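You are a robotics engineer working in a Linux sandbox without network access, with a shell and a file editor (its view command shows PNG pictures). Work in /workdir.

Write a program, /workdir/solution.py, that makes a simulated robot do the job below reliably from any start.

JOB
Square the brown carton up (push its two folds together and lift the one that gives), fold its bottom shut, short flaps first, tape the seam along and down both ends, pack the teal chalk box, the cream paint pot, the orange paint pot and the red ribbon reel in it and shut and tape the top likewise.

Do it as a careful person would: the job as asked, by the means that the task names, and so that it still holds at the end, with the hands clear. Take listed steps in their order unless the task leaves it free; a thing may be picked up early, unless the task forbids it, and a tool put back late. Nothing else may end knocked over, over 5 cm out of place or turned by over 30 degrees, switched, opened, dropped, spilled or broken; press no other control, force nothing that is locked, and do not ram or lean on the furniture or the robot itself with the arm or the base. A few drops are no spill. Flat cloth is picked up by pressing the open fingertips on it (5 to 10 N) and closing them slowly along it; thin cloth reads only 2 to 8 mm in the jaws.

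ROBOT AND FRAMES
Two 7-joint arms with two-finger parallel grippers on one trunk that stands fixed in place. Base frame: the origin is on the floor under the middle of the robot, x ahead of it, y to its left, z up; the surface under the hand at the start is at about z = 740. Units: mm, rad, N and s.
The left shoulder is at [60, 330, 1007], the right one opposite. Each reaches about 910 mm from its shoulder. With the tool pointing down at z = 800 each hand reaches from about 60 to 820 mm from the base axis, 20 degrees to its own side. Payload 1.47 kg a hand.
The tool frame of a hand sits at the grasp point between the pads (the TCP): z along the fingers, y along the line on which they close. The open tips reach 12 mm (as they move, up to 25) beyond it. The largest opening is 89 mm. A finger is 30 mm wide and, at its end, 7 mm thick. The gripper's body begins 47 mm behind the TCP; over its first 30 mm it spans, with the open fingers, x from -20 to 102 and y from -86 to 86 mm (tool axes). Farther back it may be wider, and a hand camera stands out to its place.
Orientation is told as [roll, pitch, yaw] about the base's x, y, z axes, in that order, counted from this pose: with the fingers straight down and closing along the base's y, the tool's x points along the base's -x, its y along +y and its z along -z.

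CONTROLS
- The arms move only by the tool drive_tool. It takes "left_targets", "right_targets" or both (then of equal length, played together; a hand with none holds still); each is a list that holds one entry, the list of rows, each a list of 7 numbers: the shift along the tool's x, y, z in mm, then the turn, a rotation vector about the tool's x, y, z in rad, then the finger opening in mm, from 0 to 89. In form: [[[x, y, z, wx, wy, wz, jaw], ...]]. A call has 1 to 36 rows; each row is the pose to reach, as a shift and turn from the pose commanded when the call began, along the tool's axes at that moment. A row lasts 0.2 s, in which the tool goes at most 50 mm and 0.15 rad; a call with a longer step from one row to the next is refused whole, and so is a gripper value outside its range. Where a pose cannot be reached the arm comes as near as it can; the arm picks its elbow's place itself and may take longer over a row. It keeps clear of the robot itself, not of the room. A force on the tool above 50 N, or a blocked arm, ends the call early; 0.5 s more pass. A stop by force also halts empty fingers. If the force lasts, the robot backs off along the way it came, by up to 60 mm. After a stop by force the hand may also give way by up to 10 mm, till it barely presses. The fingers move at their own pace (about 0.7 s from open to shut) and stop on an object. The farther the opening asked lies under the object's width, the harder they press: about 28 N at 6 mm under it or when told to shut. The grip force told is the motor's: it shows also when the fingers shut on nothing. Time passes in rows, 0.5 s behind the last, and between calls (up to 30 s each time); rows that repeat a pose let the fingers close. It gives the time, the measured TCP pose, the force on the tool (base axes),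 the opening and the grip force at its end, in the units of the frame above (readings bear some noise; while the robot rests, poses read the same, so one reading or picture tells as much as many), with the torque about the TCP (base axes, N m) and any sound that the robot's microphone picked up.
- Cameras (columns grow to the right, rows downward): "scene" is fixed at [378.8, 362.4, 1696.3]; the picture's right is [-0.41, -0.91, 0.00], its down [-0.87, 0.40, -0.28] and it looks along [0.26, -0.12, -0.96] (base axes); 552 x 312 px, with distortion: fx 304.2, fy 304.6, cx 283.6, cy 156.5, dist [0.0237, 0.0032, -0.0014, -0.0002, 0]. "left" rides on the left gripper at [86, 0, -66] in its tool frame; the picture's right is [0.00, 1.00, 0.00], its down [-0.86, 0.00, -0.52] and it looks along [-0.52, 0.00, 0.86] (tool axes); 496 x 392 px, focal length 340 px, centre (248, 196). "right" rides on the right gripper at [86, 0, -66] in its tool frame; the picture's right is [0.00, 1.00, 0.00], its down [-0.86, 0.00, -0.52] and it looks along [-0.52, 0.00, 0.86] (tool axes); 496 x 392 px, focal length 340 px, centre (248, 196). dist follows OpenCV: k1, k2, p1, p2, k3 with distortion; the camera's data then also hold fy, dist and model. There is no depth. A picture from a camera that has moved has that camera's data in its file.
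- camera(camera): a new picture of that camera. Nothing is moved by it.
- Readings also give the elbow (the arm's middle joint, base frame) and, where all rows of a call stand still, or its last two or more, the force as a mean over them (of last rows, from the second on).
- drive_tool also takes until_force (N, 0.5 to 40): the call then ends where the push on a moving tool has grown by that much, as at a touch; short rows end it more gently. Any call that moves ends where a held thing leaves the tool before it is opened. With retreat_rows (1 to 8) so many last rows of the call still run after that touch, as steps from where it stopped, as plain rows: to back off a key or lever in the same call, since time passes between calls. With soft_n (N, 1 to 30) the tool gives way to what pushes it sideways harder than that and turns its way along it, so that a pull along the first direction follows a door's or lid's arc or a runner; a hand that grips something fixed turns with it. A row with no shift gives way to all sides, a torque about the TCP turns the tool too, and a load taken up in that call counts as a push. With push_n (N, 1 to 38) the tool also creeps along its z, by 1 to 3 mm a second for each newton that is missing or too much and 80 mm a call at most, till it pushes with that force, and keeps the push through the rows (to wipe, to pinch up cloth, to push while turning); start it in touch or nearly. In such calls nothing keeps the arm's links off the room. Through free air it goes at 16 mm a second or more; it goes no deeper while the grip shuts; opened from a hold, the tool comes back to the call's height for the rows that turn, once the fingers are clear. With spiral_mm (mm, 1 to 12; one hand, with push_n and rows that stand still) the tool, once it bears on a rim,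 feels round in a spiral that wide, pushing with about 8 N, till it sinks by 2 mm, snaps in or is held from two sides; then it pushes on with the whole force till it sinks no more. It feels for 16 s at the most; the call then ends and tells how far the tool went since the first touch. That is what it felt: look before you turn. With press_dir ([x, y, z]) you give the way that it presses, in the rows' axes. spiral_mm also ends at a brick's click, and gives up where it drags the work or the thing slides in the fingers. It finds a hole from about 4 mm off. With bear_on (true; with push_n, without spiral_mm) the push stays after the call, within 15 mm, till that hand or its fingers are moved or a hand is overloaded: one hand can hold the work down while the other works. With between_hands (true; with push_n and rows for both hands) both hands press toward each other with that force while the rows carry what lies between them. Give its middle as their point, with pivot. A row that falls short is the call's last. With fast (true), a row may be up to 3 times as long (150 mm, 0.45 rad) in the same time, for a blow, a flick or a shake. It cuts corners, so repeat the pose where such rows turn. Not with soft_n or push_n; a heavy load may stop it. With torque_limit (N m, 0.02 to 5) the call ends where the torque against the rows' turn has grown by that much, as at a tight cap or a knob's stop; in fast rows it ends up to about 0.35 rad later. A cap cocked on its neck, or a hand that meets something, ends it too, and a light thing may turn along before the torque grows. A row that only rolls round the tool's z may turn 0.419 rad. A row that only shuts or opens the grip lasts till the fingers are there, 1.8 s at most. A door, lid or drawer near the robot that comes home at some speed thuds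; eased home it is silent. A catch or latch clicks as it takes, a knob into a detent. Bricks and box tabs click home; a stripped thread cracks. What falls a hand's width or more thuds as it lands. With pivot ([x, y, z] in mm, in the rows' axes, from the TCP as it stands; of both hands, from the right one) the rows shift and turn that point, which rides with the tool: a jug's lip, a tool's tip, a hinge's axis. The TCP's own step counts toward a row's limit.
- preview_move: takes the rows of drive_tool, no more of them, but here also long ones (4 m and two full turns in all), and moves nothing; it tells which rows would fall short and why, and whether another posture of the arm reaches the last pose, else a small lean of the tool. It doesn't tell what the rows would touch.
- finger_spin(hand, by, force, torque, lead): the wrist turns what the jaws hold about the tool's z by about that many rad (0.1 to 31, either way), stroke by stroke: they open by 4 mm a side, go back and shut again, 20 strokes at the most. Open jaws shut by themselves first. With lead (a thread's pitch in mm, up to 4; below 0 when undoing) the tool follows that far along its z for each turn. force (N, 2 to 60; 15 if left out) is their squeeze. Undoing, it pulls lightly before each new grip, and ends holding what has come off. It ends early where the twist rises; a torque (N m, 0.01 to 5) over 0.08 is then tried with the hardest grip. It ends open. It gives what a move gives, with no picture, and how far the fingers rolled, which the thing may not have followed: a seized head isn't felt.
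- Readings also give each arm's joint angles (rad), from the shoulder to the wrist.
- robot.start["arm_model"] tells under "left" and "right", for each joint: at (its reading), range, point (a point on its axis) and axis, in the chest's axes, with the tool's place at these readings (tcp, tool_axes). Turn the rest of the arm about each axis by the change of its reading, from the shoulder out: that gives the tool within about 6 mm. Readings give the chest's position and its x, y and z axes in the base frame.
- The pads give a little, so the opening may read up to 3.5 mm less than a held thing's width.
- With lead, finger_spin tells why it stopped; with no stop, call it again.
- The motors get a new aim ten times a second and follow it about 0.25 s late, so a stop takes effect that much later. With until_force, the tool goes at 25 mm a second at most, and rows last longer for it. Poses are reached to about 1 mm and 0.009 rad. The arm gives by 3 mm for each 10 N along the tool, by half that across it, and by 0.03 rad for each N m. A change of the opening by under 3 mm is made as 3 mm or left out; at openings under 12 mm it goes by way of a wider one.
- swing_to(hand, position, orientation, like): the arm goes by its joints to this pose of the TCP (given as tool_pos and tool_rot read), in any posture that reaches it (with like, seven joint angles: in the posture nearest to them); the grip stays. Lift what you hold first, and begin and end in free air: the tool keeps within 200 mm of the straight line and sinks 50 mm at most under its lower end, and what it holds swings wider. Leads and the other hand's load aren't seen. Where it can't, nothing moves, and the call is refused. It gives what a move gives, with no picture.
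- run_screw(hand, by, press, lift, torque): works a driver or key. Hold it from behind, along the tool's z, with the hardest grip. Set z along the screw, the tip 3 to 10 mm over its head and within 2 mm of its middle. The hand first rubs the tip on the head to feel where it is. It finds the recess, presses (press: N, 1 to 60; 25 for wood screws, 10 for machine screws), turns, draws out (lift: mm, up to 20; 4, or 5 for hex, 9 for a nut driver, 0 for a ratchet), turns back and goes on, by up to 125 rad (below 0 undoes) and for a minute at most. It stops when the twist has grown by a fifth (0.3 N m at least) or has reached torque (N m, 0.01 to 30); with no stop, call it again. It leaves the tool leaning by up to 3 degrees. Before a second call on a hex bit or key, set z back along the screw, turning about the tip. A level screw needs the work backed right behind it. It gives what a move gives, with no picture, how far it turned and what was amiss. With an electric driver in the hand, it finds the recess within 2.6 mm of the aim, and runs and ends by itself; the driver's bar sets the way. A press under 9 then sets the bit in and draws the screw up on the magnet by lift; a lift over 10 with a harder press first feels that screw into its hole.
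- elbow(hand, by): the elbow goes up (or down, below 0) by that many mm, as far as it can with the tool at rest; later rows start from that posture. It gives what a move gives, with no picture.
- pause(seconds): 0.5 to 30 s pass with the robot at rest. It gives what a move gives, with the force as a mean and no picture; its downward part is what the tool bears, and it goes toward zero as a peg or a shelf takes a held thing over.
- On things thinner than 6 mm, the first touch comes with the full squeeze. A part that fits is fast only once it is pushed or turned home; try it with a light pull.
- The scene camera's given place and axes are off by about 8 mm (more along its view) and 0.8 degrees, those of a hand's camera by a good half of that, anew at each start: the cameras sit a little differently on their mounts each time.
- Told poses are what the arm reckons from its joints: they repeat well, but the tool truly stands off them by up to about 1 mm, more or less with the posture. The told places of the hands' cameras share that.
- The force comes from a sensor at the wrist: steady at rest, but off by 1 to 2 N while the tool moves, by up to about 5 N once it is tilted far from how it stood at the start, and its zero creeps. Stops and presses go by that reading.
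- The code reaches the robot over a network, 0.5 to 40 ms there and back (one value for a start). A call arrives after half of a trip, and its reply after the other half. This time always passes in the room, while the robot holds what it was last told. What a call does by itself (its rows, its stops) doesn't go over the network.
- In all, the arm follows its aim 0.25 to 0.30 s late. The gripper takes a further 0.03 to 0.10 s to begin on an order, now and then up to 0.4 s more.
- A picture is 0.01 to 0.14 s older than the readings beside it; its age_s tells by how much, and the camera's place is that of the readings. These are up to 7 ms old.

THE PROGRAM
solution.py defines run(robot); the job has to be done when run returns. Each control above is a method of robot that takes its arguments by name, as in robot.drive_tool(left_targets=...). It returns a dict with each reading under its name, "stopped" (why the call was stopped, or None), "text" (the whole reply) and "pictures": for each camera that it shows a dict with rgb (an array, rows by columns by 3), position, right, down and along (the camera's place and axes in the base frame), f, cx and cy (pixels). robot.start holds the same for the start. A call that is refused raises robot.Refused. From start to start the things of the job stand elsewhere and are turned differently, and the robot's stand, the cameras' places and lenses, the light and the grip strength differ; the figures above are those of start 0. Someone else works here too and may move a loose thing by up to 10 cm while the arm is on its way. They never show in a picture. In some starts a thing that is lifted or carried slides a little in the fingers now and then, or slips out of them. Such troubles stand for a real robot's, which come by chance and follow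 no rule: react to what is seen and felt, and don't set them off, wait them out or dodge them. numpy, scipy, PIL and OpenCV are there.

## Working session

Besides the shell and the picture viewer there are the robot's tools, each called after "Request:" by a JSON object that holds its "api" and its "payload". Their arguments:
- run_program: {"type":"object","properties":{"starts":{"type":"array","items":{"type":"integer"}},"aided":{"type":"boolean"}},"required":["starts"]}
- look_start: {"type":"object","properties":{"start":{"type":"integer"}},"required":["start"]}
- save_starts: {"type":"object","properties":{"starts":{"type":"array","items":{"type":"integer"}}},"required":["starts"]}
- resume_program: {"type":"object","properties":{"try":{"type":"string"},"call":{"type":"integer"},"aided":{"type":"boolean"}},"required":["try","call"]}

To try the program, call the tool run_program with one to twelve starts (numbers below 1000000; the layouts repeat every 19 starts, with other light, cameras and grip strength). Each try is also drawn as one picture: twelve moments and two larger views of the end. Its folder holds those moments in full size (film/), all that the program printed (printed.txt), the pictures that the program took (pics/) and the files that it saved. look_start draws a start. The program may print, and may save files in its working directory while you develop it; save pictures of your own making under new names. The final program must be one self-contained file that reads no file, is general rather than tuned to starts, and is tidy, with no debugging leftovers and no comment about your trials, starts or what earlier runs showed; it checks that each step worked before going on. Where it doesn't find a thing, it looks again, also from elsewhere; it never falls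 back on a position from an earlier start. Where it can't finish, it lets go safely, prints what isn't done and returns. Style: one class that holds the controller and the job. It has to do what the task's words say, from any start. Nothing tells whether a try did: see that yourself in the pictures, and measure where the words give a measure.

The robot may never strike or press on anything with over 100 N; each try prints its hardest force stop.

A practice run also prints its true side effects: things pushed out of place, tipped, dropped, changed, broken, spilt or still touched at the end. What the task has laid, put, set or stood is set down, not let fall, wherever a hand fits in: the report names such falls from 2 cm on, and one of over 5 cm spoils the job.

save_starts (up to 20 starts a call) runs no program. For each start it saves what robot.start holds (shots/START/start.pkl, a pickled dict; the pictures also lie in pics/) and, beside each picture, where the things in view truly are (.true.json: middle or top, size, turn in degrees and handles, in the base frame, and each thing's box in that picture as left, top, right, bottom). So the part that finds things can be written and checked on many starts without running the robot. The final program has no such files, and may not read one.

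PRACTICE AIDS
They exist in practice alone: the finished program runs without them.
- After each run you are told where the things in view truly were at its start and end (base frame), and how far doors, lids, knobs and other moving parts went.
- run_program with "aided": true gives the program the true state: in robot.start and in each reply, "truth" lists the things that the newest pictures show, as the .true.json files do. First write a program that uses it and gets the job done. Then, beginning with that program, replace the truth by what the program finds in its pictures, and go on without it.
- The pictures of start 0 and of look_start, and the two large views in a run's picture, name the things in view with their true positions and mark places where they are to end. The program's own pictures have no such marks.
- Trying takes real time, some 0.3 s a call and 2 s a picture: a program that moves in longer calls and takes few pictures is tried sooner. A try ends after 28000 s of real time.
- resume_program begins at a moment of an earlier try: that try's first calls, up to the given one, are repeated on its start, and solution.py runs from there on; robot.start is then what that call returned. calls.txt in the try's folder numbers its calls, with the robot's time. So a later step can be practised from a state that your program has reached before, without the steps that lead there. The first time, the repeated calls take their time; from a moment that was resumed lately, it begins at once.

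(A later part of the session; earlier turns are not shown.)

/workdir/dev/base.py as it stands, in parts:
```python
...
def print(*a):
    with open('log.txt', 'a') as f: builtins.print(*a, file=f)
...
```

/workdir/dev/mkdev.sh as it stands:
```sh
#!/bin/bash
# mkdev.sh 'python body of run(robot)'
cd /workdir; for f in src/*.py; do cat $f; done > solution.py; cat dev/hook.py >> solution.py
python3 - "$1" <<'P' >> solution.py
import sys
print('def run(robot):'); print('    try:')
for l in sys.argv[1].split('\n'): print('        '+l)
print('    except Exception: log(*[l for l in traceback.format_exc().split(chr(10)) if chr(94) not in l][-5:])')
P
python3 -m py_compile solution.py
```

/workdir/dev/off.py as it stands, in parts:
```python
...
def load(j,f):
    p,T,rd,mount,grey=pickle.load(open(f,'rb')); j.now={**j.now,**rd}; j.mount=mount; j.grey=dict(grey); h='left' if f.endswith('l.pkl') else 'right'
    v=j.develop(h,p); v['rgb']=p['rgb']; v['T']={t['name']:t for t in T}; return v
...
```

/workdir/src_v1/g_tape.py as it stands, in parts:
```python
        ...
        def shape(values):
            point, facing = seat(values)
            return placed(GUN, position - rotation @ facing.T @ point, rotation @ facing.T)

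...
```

```bash
cd /workdir && cat src/d_find.py; cat dev/hook.py; cat dev/pk.py
```

```text
    # Finding things

    def look(self, height=1080.0, **ways):
        """Flies the hands to their viewpoints and returns what they see."""
        self.fly(height, **ways)
        return [self.view(hand) for hand in ways]

    def overhead(self, hand, x, y, distance=420.0):
        """A view straight down on a point of the table, or from as near to it as the arm gets."""
        way = viewpoint(vec(min(x, 820), min(y, self.side - 170), TABLE), distance=distance)
        return self.look(**{hand: self.within_reach(hand, way)})

    def park(self, *hands):
        for hand in hands:
            self.fly(1080, **{hand: (PARKED[hand], tool(0), 89)})

    def locate(self, shape, guesses, spread, views):
        """The values of a shape at one of the guesses or round about; None if the pictures don't show it."""
        best = (0.36, None)
        for wide, guess in itertools.product((False, True), guesses):
            if best[0] < (0.7 if wide else 0.85):
                start = self.search(shape, guess, views, 130, range(-36, 37, 6)) if wide else guess
                values, share = self.fit(shape, start, spread, views)
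                best = max(best, (share - self.belied(shape(values), views), values), key=lambda option: option[0])
        return best[1]

    def slot_is_left(self, place, views):
        """Whether the dark slots between the blank's upper flaps lie on the side against its yaw."""
        middle, u, v = axes(place, 11)
        darkness = []
        for side in (-1, 1):
            points = middle + np.array([[u * (side * 35 + a) + v * b for a in range(-8, 9)]
                                        for b in (-110, -90, -70, 70, 90, 110)])
            light = np.vstack([self.sample(view['tint'][..., 2].copy(), self.project(view, points)) for view in views])
            darkness.append(np.nan_to_num(np.ptp(light, axis=1)).sum())
        return darkness[0] > darkness[1]

    def map_table(self, views, left):
        """Notes the table's front edge, the wall and the leaflet; left are the views of the table's left part."""
        x, y = self.carton[:2]
        for ahead in (-120, 40, 200, None):
            front = self.table_front(views, round(x) - 60)
            side = front and self.table_side(left, front)
            leaflet = side and self.leaflet_foot(views, front, side - 480)
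            if leaflet:
                self.front, self.side, self.leaflet = front, side, leaflet
                return
            self.ensure(ahead, "the table's edges and the leaflet weren't found")
            left = left + self.overhead('left', x + ahead, 300, 380)
            views = views + left[-1:] + self.overhead('right', x + ahead, y - 160, 380)

    def survey(self):
        """Finds the blank, measures the cameras' mounts on it, and maps the table and the things on it."""
        for x in (500, 620, 400):
            views = self.look(right=(vec(x, -120, 1090), tool(-90), 89))
            views += self.look(left=(vec(x, 220, 1090), tool(90), 89))
            self.mount = {hand: np.zeros(6) for hand in HANDS}
            guesses = [self.search(flat_blank, (x, 50, yaw), views, 240, range(0, 45, 5), 15)
                       for yaw in range(-180, 0, 45)]
            blank = min((self.fit(flat_blank, guess, (50, 50, 20), views, (20, 12))[0] for guess in guesses),
                        key=lambda place: self.belied(flat_blank(place), views))
            blank, share = self.fit(flat_blank, blank, (50, 50, 20), views, (12, 6, 5), calibrate=True)
            if share > 0.6:
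                break
        else:
            raise Unfinished("the flat carton wasn't found")
        x, y = np.clip(blank[0], 420, 600), np.clip(blank[1], -40, 140)
        self.park('right')
        views += self.look(left=(vec(x, y + 10, 1080), tool(-90), 89))
        views += self.look(0, left=(vec(x - 40, y + 120, 900), tool(0, 10), 89))
        left = self.overhead('left', x - 60, 300) + self.overhead('left', x + 130, 300)
        views += self.look(right=(vec(x, y - 80, 1080), tool(90), 89))
        views += self.look(0, right=(vec(x - 40, y - 110, 920), tool(0, 10), 89))
        right = self.overhead('right', x + 130, y - 60) + self.overhead('right', x + 20, y - 310)
        views += left + right
        blank, _ = self.fit(flat_blank, blank, (50, 50, 20), views, (8, 5, 3, 3), calibrate=True)
        blank[2] = wrap(blank[2] + (90 if self.slot_is_left(blank, views[:2]) else 270)) - 90
        self.carton, self.shape = vec(*blank, FLAT), lying_tube
        self.map_table(views, left)
        for name in GOODS:
            self.places[name] = self.spot(name, left)
        self.places['tape gun'] = self.spot_gun(right[1:])
        for name in [name for name, place in self.places.items() if place is None]:
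            self.find(name)

    def patches(self, view, colour):
        """Where a picture clearly has a colour; cream is pale, so it must also be lighter than what is round it."""
        mask = self.likeness(view, colour) > 0.6
        if colour == 'cream':
            light = np.nan_to_num(view['tint'][..., 2], nan=-0.5)
            mask &= light > cv2.blur(light, (101, 101)) + 0.16
        return cv2.morphologyEx(mask.astype(np.uint8), cv2.MORPH_OPEN, np.ones((4, 4)))

    def blobs(self, view, colour, height):
        """Points at a height under the middles of a picture's patches of a colour."""
        _, _, stats, middles = cv2.connectedComponentsWithStats(cv2.dilate(self.patches(view, colour), np.ones((7, 7))))
        for area, middle in zip(stats[1:, 4], middles[1:]):
            ray = view['basis'] @ vec(*((middle - view['centre']) / view['f']), 1)
            depth = (TABLE + height - view['position'][2]) / ray[2]
            if depth > 0 and 900 < area * (depth / view['f']) ** 2 < 14000:
                yield view['position'] + ray * depth

    def spot(self, name, views):
        """Where one of the goods stands or lies on the table, or None."""
        best = (0.48, None, self.sizes[name])
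        for tipped in (False, True):
            shape, size = good(name, tipped)
            points = [point for view in views for point in self.blobs(view, GOODS[name][0], size[2] * 0.7)]
            if self.places.get(name) is not None:
                points.append(axes(self.places[name], size[2] * 0.7)[0])
            for point in points:
                free = self.gap(np.array([(*point, 0)]), self.obstacles(*self.places)) > 0
                if free and point[0] > self.front - 10 and point[1] > self.side - 640:
                    turns = range(0, 180, 10) if size[0] > size[1] else [0]
                    guess = self.search(shape, (*point[:2], 0), views, 16, turns, 4)
                    place, share = self.fit(shape, guess, (20, 20, 20), views, (8, 5, 3))
                    best = max(best, (share - 0.1 * tipped, place, size), key=lambda option: option[0])
        self.sizes[name] = best[2]
        return best[1]

    def spot_gun(self, views):
        """Where the tape gun lies, or None: its red handle leads away from the red hub of its roll."""
        view, = views
        red = cv2.GaussianBlur(self.likeness(view, 'red'), (0, 0), 4)

        def bearings(point, line):
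            lines = np.array([point + line @ turn(Z, yaw).T for yaw in range(360)])
            redness = self.sample(red, self.project(view, lines), 0).mean(axis=1)
            return [wrap(redness.argmax())] if redness.max() > 0.45 else []

        guesses = [(hub - turn(Z, yaw) @ GUN_HUB, yaw, 0) for hub in self.blobs(view, 'red', 54)
                   for yaw in bearings(hub, np.array([(x, -17, -12) for x in range(-130, -30, 10)]) - GUN_HUB)]
        if self.gun_home is not None:
            guesses += [(handle - turn(Z, yaw) @ turn(X, rest) @ (-90, -17, 0), yaw, rest)
                        for handle in self.blobs(view, 'red', 30)
                        for line in bearings(handle, np.outer(range(-45, 46, 10), X))
                        for yaw in (line, line + 180) for rest in GUN_RESTS if rest]
        best = (0.5, None, 0)
        for point, yaw, rest in guesses:
            shape, marks = (functools.partial(lying_gun, rest=rest, bodies=bodies) for bodies in (None, GUN_MARKS))
            place = (*point[:2], yaw)
            if rest:
                place = self.search(marks, place, views, 30, range(-9, 10, 3), 5)
            place, share = self.fit(shape, place, (20, 20, 20), views)
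            if rest:
                seen = min(self.covered(view, colour, points) for points, colour in marks(place))
                share = min(share + 0.1 * (rest == -90), seen + 0.15)
            best = max(best, (share, place, rest), key=lambda option: option[0])
        self.gun_rest = best[2]
        return best[1]

    def find(self, name):
        """Looks for the gun or one of the goods, first where it last was."""
        hand, ys = ('right', (780, 630, 480)) if name == 'tape gun' else ('left', (170, 320, 470))
        last = [self.places[name][:2]] if self.places.get(name) is not None else []
        for x, y in last + [(self.front + depth, self.side - y) for y in ys for depth in (300, 140, 430)]:
            views = self.overhead(hand, x, y, 400)
            place = self.spot_gun(views) if name == 'tape gun' else self.spot(name, views)
            if place is not None:
                self.places[name] = place
                return place
        raise Unfinished(f"the {name} wasn't found")

    def find_carton(self, shape, *guesses, spread=(15, 15, 6, 4, 10, 5)):
        """Looks at the carton from both sides and notes how it stands; returns the views."""
        spread = spread[:len(guesses[0])]
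        target = np.mean([points.mean(axis=0) for points, _ in shape(guesses[0])], axis=0)
        for yaws, tilt, distance in (((100, -80), 33, 430), ((125, -110), 30, 460), ((70, -130), 25, 400)):
            views = self.look(**{hand: self.within_reach(hand, viewpoint(target, yaw, tilt, distance))
                                 for hand, yaw in zip(HANDS, yaws)})
            values = self.locate(shape, guesses, spread, views)
            if values is not None:
                self.carton, self.shape = values, shape
                return views
        raise Unfinished("the carton isn't as it should be")

    def find_carton_afresh(self):
        """Looks for the carton however its walls and flaps stand, as it is thought to lie or else as it lay before."""
        for shape, values in filter(None, ((self.shape, self.carton), self.earlier)):
            try:
                return self.find_carton(shape, values, *((*values[:3], *form) for form in FORMS[shape]))
            except Unfinished:
                continue
        raise Unfinished("the carton wasn't found again")

    def check_carton(self, *hands):
        """Makes sure that nobody has moved the carton; a doubt that a closer look has cleared isn't raised again."""
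        if self.belied(self.shape(self.carton), [self.view(hand) for hand in hands]) > 0.12:
            cleared = self.doubted is not None and np.linalg.norm(self.doubted - self.carton[:3]) < 6
            self.doubted = None if cleared else self.carton[:3].copy()
            self.ensure(cleared, "the carton has been moved")

    def approach(self, height, **ways):
        """Flies the hands to where they begin their work on the carton."""
        self.ensure(self.fly(height, **ways), "the carton can't be reached")
        self.check_carton(*ways)

    def feel_down(self, *pairs):
        """Lowers both hands gently through room that should be free."""
        self.ensure(self.move_both(*pairs, step=5, until_force=7), "the hands didn't get to the carton")

    def obstacles(self, *without):
        """Blocks for the wall, the leaflet, what stands behind and on the far right, and the loose things."""
        foot, forth, _ = axes(self.leaflet)
        blocks = [(500, self.side + 510, 0, 2000, 500, 0, 3000), (500, self.side - 1245, 0, 2000, 300, 0, 835),
                  (self.front + 720, self.side - 130, 0, 200, 130, 0, 835)]
        blocks += [(*(foot + forth * (back + 100))[:2], self.leaflet[2], 100, 235, 0, top)
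                   for back, top in ((-5, 790), (12, 845), (32, 900), (52, 955), (72, 1010))]
        for name, place in self.places.items():
            if name in without or place is None:
                continue
            if name == 'tape gun':
                middle, u, v = axes(place)
                blocks += [(*(middle + u * a + v * b)[:2], place[2], *size) for a, b, *size in (
                    (36, 10, 0, 0, 54, 798), (-88, -17, 65, 11, 0, 783), (55, -25, 100, 25, 13, 798))]
            else:
                length, width, height = self.sizes[name]
                size = (length / 2, width / 2, 0) if length > width else (0, 0, width / 2)
                blocks.append((*place[:3], *size, TABLE + height))
        return blocks

    @staticmethod
    def rim_balls(place, length, width):
        """Small balls round a footprint on the table."""
        middle, u, v = axes(place, 10)
        rim = [(a, b) for a in np.linspace(-1, 1, 15) for b in (-1, 1)]
        rim += [(a, b) for a in (-1, 1) for b in np.linspace(-0.8, 0.8, 9)]
        return np.array([(*(middle + u * a * length / 2 + v * b * width / 2), 1) for a, b in rim])

    def arm_room(self, hand, way, blocks):
        """The gap that elbow and forearm keep at a way point; far below zero if it is out of reach."""
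        q = self.inverse(hand, *way[:2])
        if q is None:
            return -100.0
        other = self.chain[HANDS[hand == 'left']]['point'][0]
        return self.gap(self.arm_balls(hand, q), blocks + [(*other[:2], 0, 0, 0, 90, 1400)])

    def choose(self, options, blocks, enough=18.0):
        """Of options (value, cost, balls, {hand: way points}), the value with most room for its cost, and the room."""
        ranked = []
        for value, cost, balls, ways in options:
            ways = [(hand, way) for hand in ways for way in ways[hand]]
            balls = np.vstack([*balls, *(self.hand_balls(*way) for _, way in ways)])
            ranked.append((min(enough, self.gap(balls, blocks)), cost, value, ways))
        best = (-np.inf, None, None)
        for room, cost, value, ways in sorted(ranked, key=lambda option: option[1] - option[0]):
            for hand, way in ways:
                if room - cost > best[0]:
                    room = min(room, self.arm_room(hand, way, blocks))
            if room - cost > best[0]:
                best = (room - cost, value, room)
        return best[1:]

    def around(self, name):
        return self.obstacles(name) + [(*self.carton[:3], 116, 81, 0, TABLE + WAIST[self.shape] + 128)]

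    def point_at(self, hand, name, point, by):
        """Brings the shut fingertips over a point from which they can go on by a stretch; returns the way to it."""
        options = []
        for yaw, lean in itertools.product(range(0, 360, 30), (0, -15, 15, -30, 30, -45, 45)):
            rotation = tool(yaw, lean)
            way = (point - rotation @ vec(-FINGER_EDGE * np.sign(lean), 0, tip_reach(0)), rotation, 0)
            options.append((way, abs(lean) / 8 + abs(wrap(yaw)) / 60, [],
                            {hand: [raised(way, 50), (way[0] + by, rotation, 0)]}))
        way, room = self.choose(options, self.around(name), 24)
        self.ensure(room > 0 and self.fly(1000, **{hand: raised(way, 50)}), f"the {name} is out of reach")
        return way

    def slide(self, hand, name, top, by, depth=20):
        """Slides a thing over the table under the fingertips, which feel for its top from a point down to a depth."""
        way = self.point_at(hand, name, top, by)
        if self.move(hand, raised(way, 10), step=5, rest=2, until_force=5):
            zero = self.force(hand)
            if self.touch(hand, -Z * depth, 2.5):
                self.press(hand, -Z, 9 if name == 'tape gun' else 6, 0.3, zero)
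                self.shift(hand, by, step=8)
                self.places[name] = self.places[name] + by
        self.shift(hand, Z * (depth + 30), step=15)


import types, builtins, pickle, time, sys, traceback
np.set_printoptions(precision=1, suppress=True, linewidth=200)
def log(*a):
    with open('log.txt', 'a') as f: builtins.print(*a, file=f)
def caller():
    f = sys._getframe(2); out = []
    while f and len(out) < 2:
        n = f.f_code.co_name
        if n not in ('play', 'move', 'move_both', 'shift', 'note', 'fly', 'look', 'wrapped', 'touch', 'press', 'grip', '<listcomp>', '<genexpr>', 'roll'): out.append(n)
        f = f.f_back
    return '<'.join(out)
I = lambda v: np.round(v).astype(int)
class Dev(CartonJob):
    verbose = ()
    def __init__(s, robot):
        s.n = 0; s.truth = {}; s.lt = []; s.np = 0
        s.keep(robot.start)
        super().__init__(robot)
        inner = robot.swing_to
        def swing_to(**k):
            q = s.joints(k['hand'])
            try: r = inner(**k)
            except robot.Refused as e: log('  #%d REFUSED' % s.n, k['hand'], I(q * 10), I(vec(*k['like']) * 10), str(e)[:90]); raise
            if np.abs(vec(*r[k['hand'] + '_joint angles']) - k['like']).max() > .15: log('  #%d SWING' % s.n, k['hand'], I(q * 10), I(vec(*k['like']) * 10), I(vec(*r[k['hand'] + '_joint angles']) * 10))
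            return r
        s.robot = types.SimpleNamespace(**{n: getattr(robot, n) for n in ('start', 'drive_tool', 'camera', 'Refused', 'pause', 'elbow', 'preview_move')}, swing_to=swing_to)
    def keep(s, rep):
        s.lt = rep.get('truth') or []
        for t in s.lt: s.truth[t['name']] = t
    def note(s, rep):
        s.n += 1; s.keep(rep); who = caller()
        if rep.get('stopped') and 'as much as was asked' not in rep['stopped']: log('  #%d STOP' % s.n, who, rep['stopped'][:90])
        for l in rep['text'].split('\n'):
            if 'out of reach' in l: log('  #%d SHORT' % s.n, who, l[:5], l[l.find('row'):][:130])
        for k in rep:
            if 'hardest' in k and rep[k] != s.__dict__.get('hard'): s.hard = rep[k]; log('  #%d >>' % s.n, who, k, rep[k], I(vec(*rep['left_elbow'])), I(vec(*rep['right_elbow'])))
        r = super().note(rep)
        if 'lay_tape' in who: s.__dict__.setdefault('rips', []).append({None: '.'}.get(rep.get('heard') or None) or ''.join(w[0] for w in rep['heard'].split(', ')) + ' '); s.q1 = max(s.__dict__.get('q1', 0), abs(s.joints('right')[0])); s.__dict__.setdefault('qs', []).append(I(s.joints('right') * 10))
        if s.side:
            m = s.wall_room(s.joints('left'))
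            if m < 20: log('  #%d WALL %.0f' % (s.n, m), who, I(s.joints('left') * 10), I(s.pose('left')[0]))
        if 'set_elbow' in who: s.swings = s.__dict__.get('swings', 0) + 1
        big = max(np.linalg.norm(s.force(h)) for h in HANDS) > 32
        if big or any(v in who for v in s.verbose) or (rep.get('heard') and 'rip' not in rep['heard']):
            log('  #%d' % s.n, who[:12], 'S' if rep['stopped'] else '', *['%s%s F%s w%.0f' % (h[0], I(s.pose(h)[0]), s.force(h), s.width(h)) for h in HANDS], rep.get('heard') or '', s.cs())
        return r
    def cs(s):
        T = {t['name']: t for t in s.lt}; c = T.get('brown carton')
        a = ' '.join('%s%s=%.0f' % (n[13], {'bott': 'B', 'top ': 'T', 'wall': 'W'}[n.split(' ', 3)[3][:4]], t['now']) for n, t in sorted(T.items()) if 'now' in t and n.startswith('brown carton') and abs(t['now']) >= 1 and 'back wall' not in n and 'right wall' not in n)
        return ('C%s y%d t%d ' % (I(c['centre']), c['yaw'], c['tilt']) if c else '') + a
    def view(s, hand):
        rep = s.robot.camera(camera=hand); s.n += 1; s.keep(rep); p = rep['pictures'][hand]
        pickle.dump((dict(p), s.lt, {k: v for k, v in s.now.items() if k.startswith(('left', 'right'))}, s.mount, s.grey), open('v_%03d%s.pkl' % (s.n, hand[0]), 'wb'))
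        return s.develop(hand, p)
    def fit(s, shape, *a, **k):
        r = super().fit(shape, *a, **k); s.share = r[1]; s.last = r[0]; s.__dict__.setdefault('shares', []).append(round(float(r[1]), 2)); return r
    def unwind(s, hand):
        q = s.joints(hand); n = s.n; super().unwind(hand)
        if s.n > n: log('  #%d UNWIND' % s.n, hand, I(q * 10), I(s.joints(hand) * 10))
    def covered(s, *a):
        r = super().covered(*a); s.__dict__.setdefault('cov', []).append(float(r)); return r
    def belied(s, *a):
        s.bel = super().belied(*a); return s.bel
    def locate(s, *a, **k):
        s.shares = []; return super().locate(*a, **k)
    def state(s):
        pickle.dump({k: (v.__name__ if k == 'shape' and v else v) for k, v in s.__dict__.items() if k not in ('earlier', 'troubles', 'robot', 'now', 'lt', 'truth', 'move', 'move_both', 'fly', 'play')}, open('s_%03d.pkl' % s.n, 'wb'))
def spy(name, show):
    inner = getattr(CartonJob, name)
    def wrapped(s, *a, **k):
        try: r = inner(s, *a, **k)
        except Exception as e:
            if not getattr(e, 'told', 0): log('#%d' % s.n, name, 'RAISED', repr(e), '%.2f %.2f' % (s.__dict__.get('share', 0), s.__dict__.get('bel', 0)), s.cs()); e.told = 1
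            raise
        log('#%d' % s.n, name, *show(s, r, *a)); s.state(); return r
    setattr(Dev, name, wrapped)
def thing(s, name):
    t = s.truth.get('red tape gun' if 'gun' in name else name)
    return (I(t['centre']), t.get('yaw'), t.get('tilt')) if t else None
def err(s, name):
    t = s.truth.get('red tape gun' if 'gun' in name else name); p = s.places.get(name)
    return None if t is None or p is None else '%s%s' % (name[:3], I(np.r_[p[:2] - t['centre'][:2], wrap(2 * (p[2] - t['yaw'])) / 2 if name[:3] in ('tap', 'tea') else 0]))
def seat_truth(s):
    g = [t for t in s.lt if t['name'] == 'red tape gun']
    if not g: return None
    p, R = s.pose('right'); c = R.T @ (vec(*g[0]['centre']) - p); h = R.T @ (vec(*g[0]['handles'][0]) - p); d = c - h
    ga = math.degrees(math.atan2(d[2], d[0])); RG = tool(0, ga)
    return '%.1f %s' % (ga, (-RG @ c + vec(-93.8, -17, 0) - RG @ h) / 2)
spy('survey', lambda s, r: (s.carton, s.front, s.side, s.leaflet, *[err(s, n) for n in s.places]))
spy('find_carton', lambda s, r, *a: (s.shape.__name__, s.carton, s.shares, s.cs()))
spy('place_for_blank', lambda s, r: (r,))
spy('place_for_carton', lambda s, r: (r,))
spy('take_folds', lambda s, r: (r and round((r[1] - r[0]) @ along(s.carton[2])),))
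spy('carry', lambda s, r, *a: (True, I(s.joints('left') * 10), I(s.joints('right') * 10), 'swings', s.__dict__.get('swings')))
spy('find', lambda s, r, n: (n, r, err(s, n), *((s.gun_rest, thing(s, n)) if 'gun' in n else (s.sizes[n], thing(s, n)))))
spy('take_gun', lambda s, r: (s.places['tape gun'], seat_truth(s)))
spy('measure_seat', lambda s, r: (s.seat[0], '%.1f' % math.degrees(math.atan2(s.seat[1][0, 2], -s.seat[1][2, 2])), '%.2f' % s.share, 'true', seat_truth(s), I(s.joints('right') * 10)))
spy('put_gun_back', lambda s, r: (thing(s, 'gun'),))
spy('is_taped', lambda s, r, *a: (np.round([max(s.cov[-6:-2])] + s.cov[-2:], 2).tolist(),))
spy('check_carton', lambda s, r, *a: ('%.2f' % s.bel,))
for n in ('flip_gun', 'drag_gun', 'slide', 'upset_gun', 'fetch_gun'): spy(n, lambda s, r, *a: (s.gun_rest, thing(s, 'gun'), s.cs()[:20]))
spy('let_go', lambda s, r: ())
for n in ('square_up', 'stand_up', 'shut', 'tape', 'turn_over', 'pack'): spy(n, lambda s, r: ('OK',))
spy('pick', lambda s, r, n, *a: (n, s.width('left'), I(s.joints('left') * 10)))
spy('put_in', lambda s, r, n, *a: (n, thing(s, n), s.cs()))
spy('contents', lambda s, r: ({n[:3]: (len(p), *I(p.mean(0)).tolist()) for n, p in r.items()}, [(t['name'][:3], t['tilt']) for t in s.lt if t['name'] in GOODS and t['tilt'] > 3]))
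for n in ('fold_flaps', 'hold_flaps'): spy(n, lambda s, r: (s.cs(),))
spy('lay_tape', lambda s, r: (''.join(s.__dict__.pop('rips')), 'q1=%.1f' % s.__dict__.pop('q1'), 'Q', *s.__dict__.pop('qs')[-18::3]))
def restore(j, path):
    d = pickle.load(open(path, 'rb')); d['shape'] = globals().get(d['shape']); j.__dict__.update(d)
def resumed(robot, run, n):
    robot.start['arm_model'] = pickle.load(open('/workdir/sv/%s/start.pkl' % (int(run.split('start')[1]) % 19), 'rb'))['arm_model']
    j = Dev(robot); restore(j, '/workdir/runs/%s/s_%03d.pkl' % (run, n)); return j
def split_moves(j):
    mv, mb = j.move, j.move_both
    def move(hand, *ways, **k): return all([mv(hand, w, **k) for w in ways])
    def move_both(*pairs, **k): return all([mb(p, **k) for p in pairs])
    j.move, j.move_both = move, move_both
def drops(j, kinds):
    for kind, part in kinds:
        j.park('left'); j.take_gun()
        goal = j.roller_way(145, -55, 88, -130) if kind == 'out' else j.roller_way(40, 50, 80, -170)
        rows = j.flight('right', goal, 1000, 0.6); rows = rows[:max(2, int(len(rows) * part))]
        j.held.clear(); j.play({'right': rows}); p = j.pose('right')[0]; j.grip('right', 89); j.robot.pause(seconds=2); j.n += 1
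        j.places['tape gun'] = vec(p[0], p[1], 0); log('DROP', kind, part, I(p))
        j.attempt(lambda: (j.find_carton_afresh(), j.park('left'), j.fetch_gun(), j.find_carton_afresh())); j.shut()
def prefix(j):
    for step in (j.survey, j.square_up, j.stand_up, j.shut): j.attempt(step)
def trace(j, hand='right', n=4):
    pl = j.play
    def play(paths, **k):
        if len(paths) > 1 or j.width(hand) > 30 or 'flip' not in ''.join(f.name for f in traceback.extract_stack()): return pl(paths, **k)
        rows = paths[hand]; m = n * 3 if k else n
        for i in range(0, len(rows), m):
            r = pl({hand: rows[i:i + m]}, **k); log(i, I(j.pose(hand)[0][:2]), gunrel(j), I(j.joints('right')[4:6] * 10))
            if not r: return r
        return True
    j.play = play
def gunrel(j):
    g = j.truth['red tape gun']; p, R = j.pose('right')
    c = R.T @ (vec(*g['centre']) - p); h = R.T @ (vec(*g['handles'][0]) - p)
    d = unit((c - h)[[0, 2]]); e = vec(d[1], -d[0]); r = -h[[0, 2]]
    k = [vec(x, 25) + r for x in (-14, 14)]
    return 'z%d al %.0f ac %.0f rho %.0f tips %s tilt %s F%s w%.1f' % (p[2] - TABLE, r @ d - 93.8, r @ e, math.degrees(math.atan2(d[0], d[1])), [(round(a @ d - 93.8), round(a @ e)) for a in k], g['tilt'], I(j.force('right')), j.width('right'))
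def pivot_test(j):
    for dz, lean, jaw in ((0, 0, 0), (9, 0, 0), (16, 0, 0), (3, -36, 0), (10, -36, 0)):
        place = j.find('tape gun'); g = j.truth['red tape gun']; log('TEST', dz, lean, place, j.gun_rest, g['centre'], g['handles'])
        end, u = handle_end(place, 180) + Z * dz, along(place[2]); way = (end, tool(place[2] + 180, lean), 50)
        j.fly(1000, right=raised(way, 60)); j.move('right', way, step=4, until_force=6); j.grip('right', jaw); log(gunrel(j))
        for a in (15, 30, 45, 60, 75, 45, 15, 0):
            j.move('right', (end + u * 268 * (1 - cos(a)) + Z * (268 * sin(a) - 31 * (1 - cos(a))),), step=8); log(a, gunrel(j))
        j.grip('right', 56); j.shift('right', Z * 80)

def trace2(j):
    mv, fl = j.move, j.fly
    def show(tag):
        if 'right' in j.held and 'flip_gun' in ''.join(f.name for f in traceback.extract_stack()): log(' ', tag, gunrel(j), I(j.joints('right') * 10))
    def move(hand, *ways, **k):
        for w in ways:
            r = mv(hand, w, **k); show('m')
            if not r: return r
        return True
    def fly(*a, **k):
        r = fl(*a, **k); show('f'); return r
    j.move, j.fly = move, fly
def flips(j, count):
    j.park('left'); home = j.find('tape gun')
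    for _ in range(count):
        j.gun_home = home
        def reverse():
            def goal():
                j.gun_rest, r = 180, j.gun_rest; g = CartonJob.gun_goal(j); j.gun_rest = r; return g
            Dev.gun_goal = lambda s: goal()
            try:
                for _ in range(5):
                    away = j.find('tape gun') - goal()
                    if j.gun_rest: return
                    there = np.linalg.norm(away[:2]) < 25 and abs(wrap(away[2])) < 12
                    j.regrip_gun(there)
            finally: del Dev.gun_goal
        j.attempt(reverse); log('REVERSED')
        j.attempt(j.fetch_gun)
def jtrace(j, hand='right', n=3):
    pl = j.play
    def play(paths, **k):
        if hand not in paths or len(paths) > 1: return pl(paths, **k)
        rows = paths[hand]
        for i in range(0, len(rows), n):
            r = pl({hand: rows[i:i + n]}, **k); log(' ', i, I(j.pose(hand)[0]), I(j.joints(hand) * 10), I(vec(*j.now[hand + '_elbow'])))
            if not r: return r
        return True
    j.play = play
import sys,pickle,cv2,numpy as np
# pk.py cols scale files...
cols=int(sys.argv[1]); sc=float(sys.argv[2]); ims=[]
for f in sys.argv[3:]:
    im=pickle.load(open(f,'rb'))[0]['rgb'][:,:,::-1]; im=cv2.resize(im,None,fx=sc,fy=sc,interpolation=cv2.INTER_AREA if sc<1 else cv2.INTER_CUBIC).copy()
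    cv2.putText(im,f.split('/')[-2][-7:]+' '+f.split('/')[-1][2:-4],(3,14),0,.5,(0,255,255),1); ims.append(im)
h=max(i.shape[0] for i in ims); w=max(i.shape[1] for i in ims); M=np.zeros((h*((len(ims)+cols-1)//cols),w*cols,3),np.uint8)
for k,i in enumerate(ims): M[k//cols*h:k//cols*h+i.shape[0],k%cols*w:k%cols*w+i.shape[1]]=i
cv2.imwrite('/workdir/pics/m.png',M)
```

```bash
cd /workdir && cat > dev/mont.py <<'P'
import sys,cv2,numpy as np
cols=int(sys.argv[1]); sc=float(sys.argv[2]); ims=[]
for f in sys.argv[3:]:
    im=cv2.imread(f); im=cv2.resize(im,None,fx=sc,fy=sc,interpolation=cv2.INTER_AREA if sc<1 else cv2.INTER_CUBIC).copy()
    p=f.split('/'); cv2.putText(im,p[-3].split('start')[-1]+' '+p[-1][:-4],(3,14),0,.5,(0,255,255),1); ims.append(im)
h=max(i.shape[0] for i in ims); w=max(i.shape[1] for i in ims); M=np.zeros((h*((len(ims)+cols-1)//cols),w*cols,3),np.uint8)
for k,i in enumerate(ims): M[k//cols*h:k//cols*h+i.shape[0],k%cols*w:k%cols*w+i.shape[1]]=i
cv2.imwrite('/workdir/pics/m.png',M)
P
cd runs/092_start102 && python3 ../../dev/mont.py 4 0.7 $(for n in 477_right 516_right 527_left 528_right 531_right 533_right 541_right 543_right 545_left 546_right 551_left 552_right; do echo $PWD/pics/$n.png; done)
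```

```text
(no output)
```

View /workdir/pics/m.png

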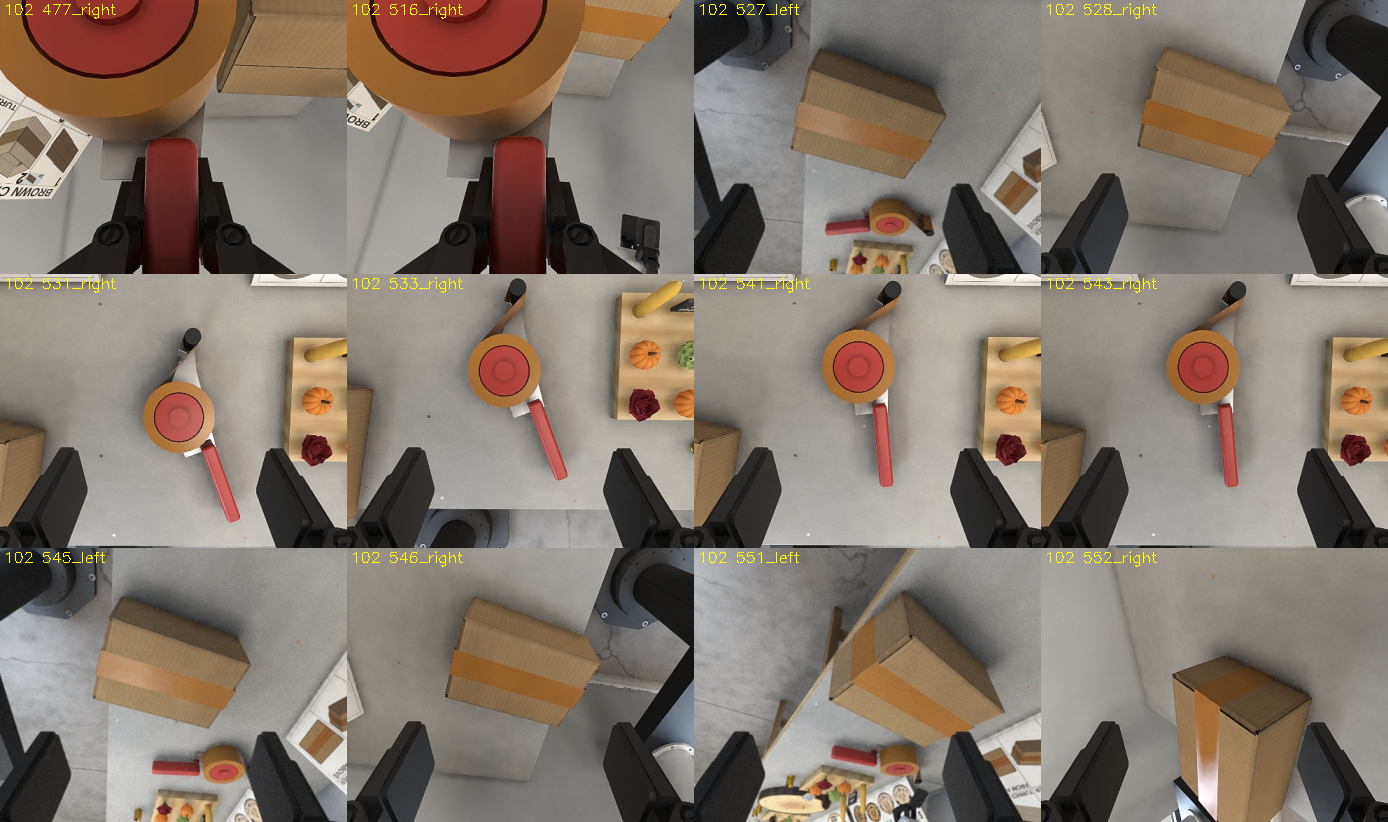

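```bash
cd /workdir && cat > solution.py <<'P'
def run(robot):
    print(robot.start['text'][:1500])
P
```

```text
(no output)
```

Request:
{"api": "resume_program", "payload": {"try": "092_start102", "call": 463, "aided": true}}

```text
start 102: the program ran to its end; ended at 1090 s after 0 calls; force stops 0; side effects: tape gun is still touched; picture: runs/093_start102/film.png
truly, at the start (base frame, mm): brown carton middle [597.0, 123.0, 742.0], turned -65.0 degrees; teal chalk box middle [709.0, 372.0, 752.0], turned 17.0 degrees; brown carton inside top [558.0, 106.0, 818.0], turned -65.0 degrees; cream paint pot middle [572.0, 372.0, 767.0], turned 65.0 degrees; orange paint pot middle [621.0, 454.0, 767.0], turned 97.0 degrees; red ribbon reel middle [763.0, 468.0, 755.0], turned -59.0 degrees; brown carton back bottom flap middle [581.0, -49.0, 751.0], turned to 0.0 degrees (shut 90.0, open 0.0); brown carton front bottom flap middle [518.0, 87.0, 742.0], turned to 0.0 degrees (shut 90.0, open 0.0); brown carton left bottom flap middle [507.0, 121.0, 748.0], turned to 0.0 degrees (shut 90.0, open 0.0); brown carton back wall middle [659.0, -13.0, 751.0], turned to 178.0 degrees (shut 90.0, open 0.0); brown carton left wall middle [582.0, 155.0, 748.0], turned to 2.0 degrees (shut 90.0, open 0.0); brown carton back top flap middle [738.0, 23.0, 751.0], turned to 0.0 degrees (shut 90.0, open 0.0); brown carton front top flap middle [675.0, 159.0, 742.0], turned to 0.0 degrees (shut 90.0, open 0.0); brown carton left top flap middle [657.0, 190.0, 748.0], turned to 0.0 degrees (shut 90.0, open 0.0); red tape gun middle [712.0, -234.0, 769.0], turned 5.0 degrees
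truly, at the end (base frame, mm): brown carton middle [535.0, -3.0, 790.0], turned 170.0 degrees; teal chalk box middle [549.0, 72.0, 759.0], turned -50.0 degrees; brown carton inside top [549.0, 73.0, 748.0], turned 170.0 degrees; cream paint pot middle [473.0, 86.0, 774.0], turned 30.0 degrees; orange paint pot middle [627.0, 59.0, 774.0], turned -63.0 degrees; red ribbon reel middle [550.0, 71.0, 787.0], turned -135.0 degrees; red tape gun middle [625.0, -166.0, 1013.0], turned -29.0 degrees; brown carton front top flap middle [542.0, 35.0, 838.0], turned to 90.2 degrees (shut 90.0, open 0.0); brown carton left top flap middle [621.0, 60.0, 834.0], turned to 90.0 degrees (shut 90.0, open 0.0); brown carton right top flap middle [476.0, 86.0, 834.0], turned to 90.0 degrees (shut 90.0, open 0.0); brown carton back top flap middle [555.0, 111.0, 838.0], turned to 90.3 degrees (shut 90.0, open 0.0); brown carton left wall middle [659.0, 54.0, 790.0], turned to 89.9 degrees (shut 90.0, open 0.0); brown carton back wall middle [562.0, 149.0, 790.0], turned to 90.1 degrees (shut 90.0, open 0.0); brown carton front bottom flap middle [542.0, 35.0, 742.0], turned to 90.0 degrees (shut 90.0, open 0.0); brown carton left bottom flap middle [621.0, 60.0, 745.0], turned to 89.7 degrees (shut 90.0, open 0.0)
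truly, parts that move: brown carton back bottom flap turns from 90 (shut) to 0 (open) degrees: 0 at the start, 0 to 90.3 on the way, 90 at the end; brown carton front bottom flap turns from 90 (shut) to 0 (open) degrees: 0 at the start, -1.4 to 90.3 on the way, 90 at the end; brown carton left bottom flap turns from 90 (shut) to 0 (open) degrees: 0 at the start, 0 to 90 on the way, 89.7 at the end; brown carton back wall turns from 90 (shut) to 0 (open) degrees: 178 at the start, 45 to 178 on the way, 90.1 at the end; brown carton left wall turns from 90 (shut) to 0 (open) degrees: 2 at the start, 2 to 135 on the way, 89.9 at the end; brown carton back top flap turns from 90 (shut) to 0 (open) degrees: 0 at the start, -0.5 to 90.3 on the way, 90.3 at the end; brown carton front top flap turns from 90 (shut) to 0 (open) degrees: 0 at the start, -2.6 to 90.3 on the way, 90.2 at the end; brown carton left top flap turns from 90 (shut) to 0 (open) degrees: 0 at the start, 0 to 91.3 on the way, 90 at the end
clock: 1090.4
left_tool_pos: [398.9, 260.6, 1100.0]
left_tool_rot: [0.002, -0.002, -3.141]
left_ft_force: [0.4, -0.2, 0.1]
left_torque: [0.07, 0.08, -0.01]
left_width: 88.7
left_finger_force: 0.0
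left_joint angles: [0.405, -0.447, -0.155, 2.082, -0.065, 1.501, 0.271]
left_elbow: [-10.0, 369.1, 1293.9]
right_tool_pos: [586.0, -157.4, 1054.9]
right_tool_rot: [-0.328, -0.375, 2.175]
right_ft_force: [0.3, -0.5, -3.9]
right_torque: [0.1, 0.24, 0.03]
right_width: 21.9
right_finger_force: 27.6
right_joint angles: [3.04, -1.075, -1.663, 0.499, 2.307, -1.663, -1.573]
right_elbow: [324.1, -304.0, 1141.9]
right hand out of reach, approached as far as the arm can: row 12 (row 12: joint 1, 6 at its end (1 is at the shoulder); short by 8.0 mm and 0.07 rad)
right joints allow a turn about the tool's z of: [4.712, -1.571]
chest position: [0.1, -0.0, 1007.0]
chest axes: [[1.0, 0.0, -0.0001], [0.0, 1.0, 0.0], [0.0001, 0.0, 1.0]]
```

```bash
cd /workdir && cp keep/solution_v092.py solution.py && python3 dev/mont.py 5 0.56 $(for s in 100 101 103 104 105 106 107 108 109; do ls $PWD/runs/092_start$s/pics/*.png | tail -2; done) && for s in 100 101 102 103 104 105 106 107 108 109; do echo $s $(wc -l < runs/092_start$s/calls.txt) $(grep -c swing runs/092_start$s/calls.txt) $(grep swing runs/092_start$s/calls.txt | awk '{printf "%s ", $1}'); done
```

```text
100 387 12 4 6 7 18 27 28 84 227 229 230 231 290
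101 443 29 4 6 7 8 9 23 24 25 26 28 30 31 33 35 37 39 40 41 57 58 59 60 62 96 97 98 273 274 345
102 499 9 5 6 7 10 25 122 303 351 470
103 406 12 5 6 7 10 15 76 93 121 232 281 306 404
104 419 10 4 6 7 14 16 43 44 120 251 252
105 390 12 4 5 25 26 27 58 212 258 259 325 326 369
106 462 16 4 6 9 10 15 45 105 156 232 234 235 248 265 266 323 350
107 420 30 4 5 7 14 27 28 58 59 60 76 87 105 125 181 185 196 236 265 286 294 297 298 299 306 308 309 322 400 411 418
108 415 23 4 6 11 44 45 75 89 195 196 208 209 230 232 233 245 246 253 282 283 305 348 395 407
109 445 21 4 8 13 27 42 46 164 217 229 230 252 253 271 286 310 325 345 364 365 368 443
```

View /workdir/pics/m.png

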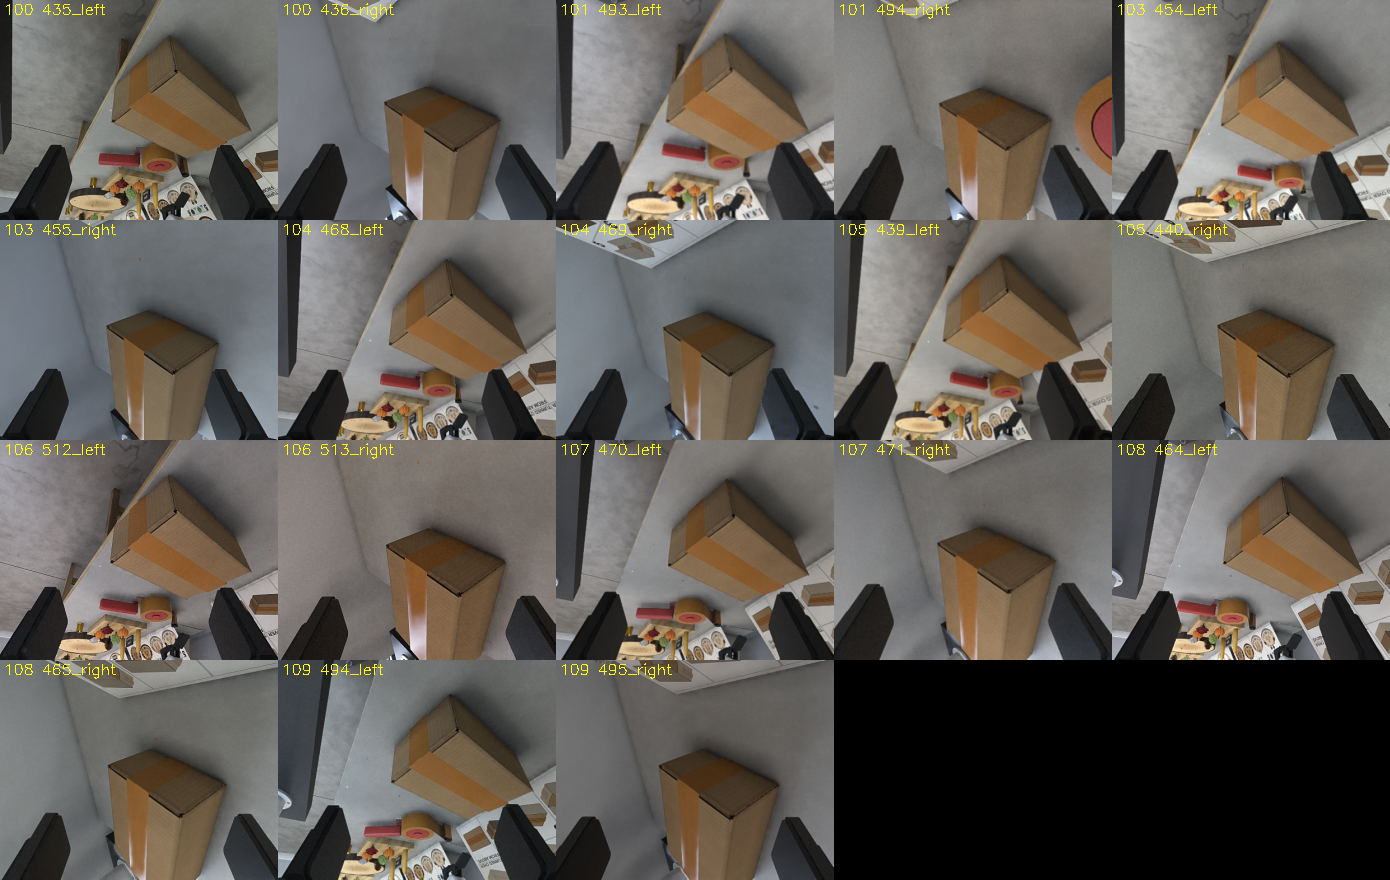

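```bash
cd /workdir && cat src/a_shapes.py | sed -n 1,145p | grep -n "GUN_SEAT\|def gun_pose" -A7 | head -50; grep -h "lay_tape" runs/090_start*/log.txt runs/08[6-9]_start*/log.txt 2>/dev/null | grep "q1=" | sed 's/.*q1=/q1=/' | sort | uniq | awk 'NR%4==0' | tail -22; grep -l UNWIND runs/0[89]*/log.txt
```

```text
103:GUN_SEAT = (vec(-55, -17, -2), tool(0, 45))
104-# The ways in which the gun rests, by its roll about the handle: how far its nose is raised, and its height.
105-GUN_RESTS = {0: (0, GUN_HEIGHT), 180: (4, 27), 90: (7, 45), -90: (21, 50)}
106-
107-
108-def lying_gun(place, rest=0, bodies=None):
109-    """The gun in one of its rests, or other bodies that are given in its axes."""
110-    pitch, height = GUN_RESTS[rest]
--
134:def gun_pose(seat, roller, u, slope):
135-    """The way point that puts the roller at a point; seat is the tool's pose in the gun's axes."""
136-    basis = gun_frame(u, slope)
137-    return roller + basis @ (seat[0] - ROLLER), basis @ seat[1], 0
138-
139-
140-# How far the blank slides while it opens.
141-SLIDE = 90.0
q1=0.6 Q [ 3 -2  8 25  4 -1 22] [ 1 -6 13 26  5 -1 25] [ 1 -6 13 26  5 -1 25] [  0 -10  16  26   6  -1  27] [ -1 -10  17  26   6  -2  27] [-1 -8 16 26  6 -2 26]
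q1=0.7 Q [ 3 -3  8 26  9 -2 18] [ 1 -4 12 26 10 -3 19] [ 1 -4 12 26 10 -3 19] [-2 -7 17 26 10 -4 21] [-3 -7 18 26 10 -5 22] [-3 -4 17 27  9 -5 22]
q1=0.8 Q [ 4 -6  8 26  1  1 27] [ 4 -6  8 26  1  1 27] [ 4 -6  8 26  1  1 27] [ 1 -9 13 27  3  0 27] [ 1 -9 12 27  3  0 27] [ 1 -8 13 27  3 -1 27]
q1=1.6 Q [14 -2 -2 25 13 -4 13] [15 -1  0 25 13 -6 14] [15 -1  0 25 13 -6 14] [ 15   2   1  26  11 -10  16] [ 15   2   1  26  11 -10  17] [14  1  1 26 10 -8 18]
runs/085_start38/log.txt
runs/087_start38/log.txt
runs/088_start38/log.txt
runs/090_start53/log.txt
runs/091_start49/log.txt
```

```bash
cd /workdir && dev/mkdev.sh "j=Dev(robot); j.work()" && python3 - <<'P'
import pickle,numpy as np
np.set_printoptions(precision=2,suppress=True,linewidth=200)
m=pickle.load(open('/workdir/sv/7/start.pkl','rb'))['arm_model']['right']
for k in m: print(k,np.array(m[k]).tolist())
P
```

```text
at [0.5243, 0.17802, 0.2056, 1.59488, -0.03683, 1.37183, -2.40803]
range [[-3.05433, 3.05433], [-2.02458, 2.05949], [-3.05433, 3.05433], [-0.05236, 3.15905], [-3.05433, 3.05433], [-1.65806, 3.10669], [-3.05433, 3.05433]]
point [[60.0, -330.0, 0.0], [60.0, -330.0, 0.0], [104.9, -304.0, 288.4], [143.3, -269.4, 279.3], [405.9, -36.5, 287.8], [405.9, -36.5, 287.8], [462.4, 14.5, 190.8]]
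axis [[0.0, 0.0, 1.0], [-0.5005, 0.8657, 0.0], [0.1533, 0.0886, 0.9842], [-0.6639, 0.747, 0.0361], [0.7281, 0.6566, -0.1969], [-0.6697, 0.7426, 0.0001], [0.0005, 0.0006, -1.0]]
slides [False, False, False, False, False, False, False]
tcp [462.5, 14.6, 41.0]
tool_axes [[-1.0, -0.0003, -0.0005], [-0.0003, 1.0, 0.0006], [0.0005, 0.0006, -1.0]]
```

Request:
{"api": "run_program", "payload": {"starts": [102], "aided": true}}

```text
start 102: the program ran to its end; ended at 1208 s after 510 calls; force stops 0; side effects: none; picture: runs/094_start102/film.png
truly, at the start (base frame, mm): brown carton middle [597.0, 123.0, 742.0], turned -65.0 degrees; teal chalk box middle [709.0, 372.0, 752.0], turned 17.0 degrees; brown carton inside top [558.0, 106.0, 818.0], turned -65.0 degrees; cream paint pot middle [572.0, 372.0, 767.0], turned 65.0 degrees; orange paint pot middle [621.0, 454.0, 767.0], turned 97.0 degrees; red ribbon reel middle [763.0, 468.0, 755.0], turned -59.0 degrees; brown carton back bottom flap middle [581.0, -49.0, 751.0], turned to 0.0 degrees (shut 90.0, open 0.0); brown carton front bottom flap middle [518.0, 87.0, 742.0], turned to 0.0 degrees (shut 90.0, open 0.0); brown carton left bottom flap middle [507.0, 121.0, 748.0], turned to 0.0 degrees (shut 90.0, open 0.0); brown carton back wall middle [659.0, -13.0, 751.0], turned to 178.0 degrees (shut 90.0, open 0.0); brown carton left wall middle [582.0, 155.0, 748.0], turned to 2.0 degrees (shut 90.0, open 0.0); brown carton back top flap middle [738.0, 23.0, 751.0], turned to 0.0 degrees (shut 90.0, open 0.0); brown carton front top flap middle [675.0, 159.0, 742.0], turned to 0.0 degrees (shut 90.0, open 0.0); brown carton left top flap middle [657.0, 190.0, 748.0], turned to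 0.0 degrees (shut 90.0, open 0.0); red tape gun middle [712.0, -234.0, 769.0], turned 5.0 degrees
truly, at the end (base frame, mm): brown carton middle [535.0, -3.0, 790.0], turned 170.0 degrees; brown carton right top flap middle [475.0, 86.0, 834.0], turned to 90.0 degrees (shut 90.0, open 0.0); brown carton back top flap middle [555.0, 111.0, 838.0], turned to 90.3 degrees (shut 90.0, open 0.0); brown carton right wall middle [438.0, 93.0, 790.0], turned to 89.9 degrees (shut 90.0, open 0.0); brown carton back wall middle [561.0, 149.0, 790.0], turned to 90.1 degrees (shut 90.0, open 0.0); brown carton front top flap middle [541.0, 35.0, 838.0], turned to 90.2 degrees (shut 90.0, open 0.0); brown carton left top flap middle [620.0, 60.0, 834.0], turned to 90.0 degrees (shut 90.0, open 0.0); red rose pick middle [625.0, -457.0, 777.0], turned -27.0 degrees
truly, parts that move: brown carton back bottom flap turns from 90 (shut) to 0 (open) degrees: 0 at the start, 0 to 90.3 on the way, 90 at the end; brown carton front bottom flap turns from 90 (shut) to 0 (open) degrees: 0 at the start, -1.5 to 90.3 on the way, 90 at the end; brown carton left bottom flap turns from 90 (shut) to 0 (open) degrees: 0 at the start, 0 to 90.1 on the way, 89.7 at the end; brown carton back wall turns from 90 (shut) to 0 (open) degrees: 178 at the start, 45.2 to 178 on the way, 90.1 at the end; brown carton left wall turns from 90 (shut) to 0 (open) degrees: 2 at the start, 2 to 134.8 on the way, 89.9 at the end; brown carton back top flap turns from 90 (shut) to 0 (open) degrees: 0 at the start, -0.4 to 90.3 on the way, 90.3 at the end; brown carton front top flap turns from 90 (shut) to 0 (open) degrees: 0 at the start, -2.5 to 90.3 on the way, 90.2 at the end; brown carton left top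 flap turns from 90 (shut) to 0 (open) degrees: 0 at the start, 0 to 90.6 on the way, 90 at the end
```

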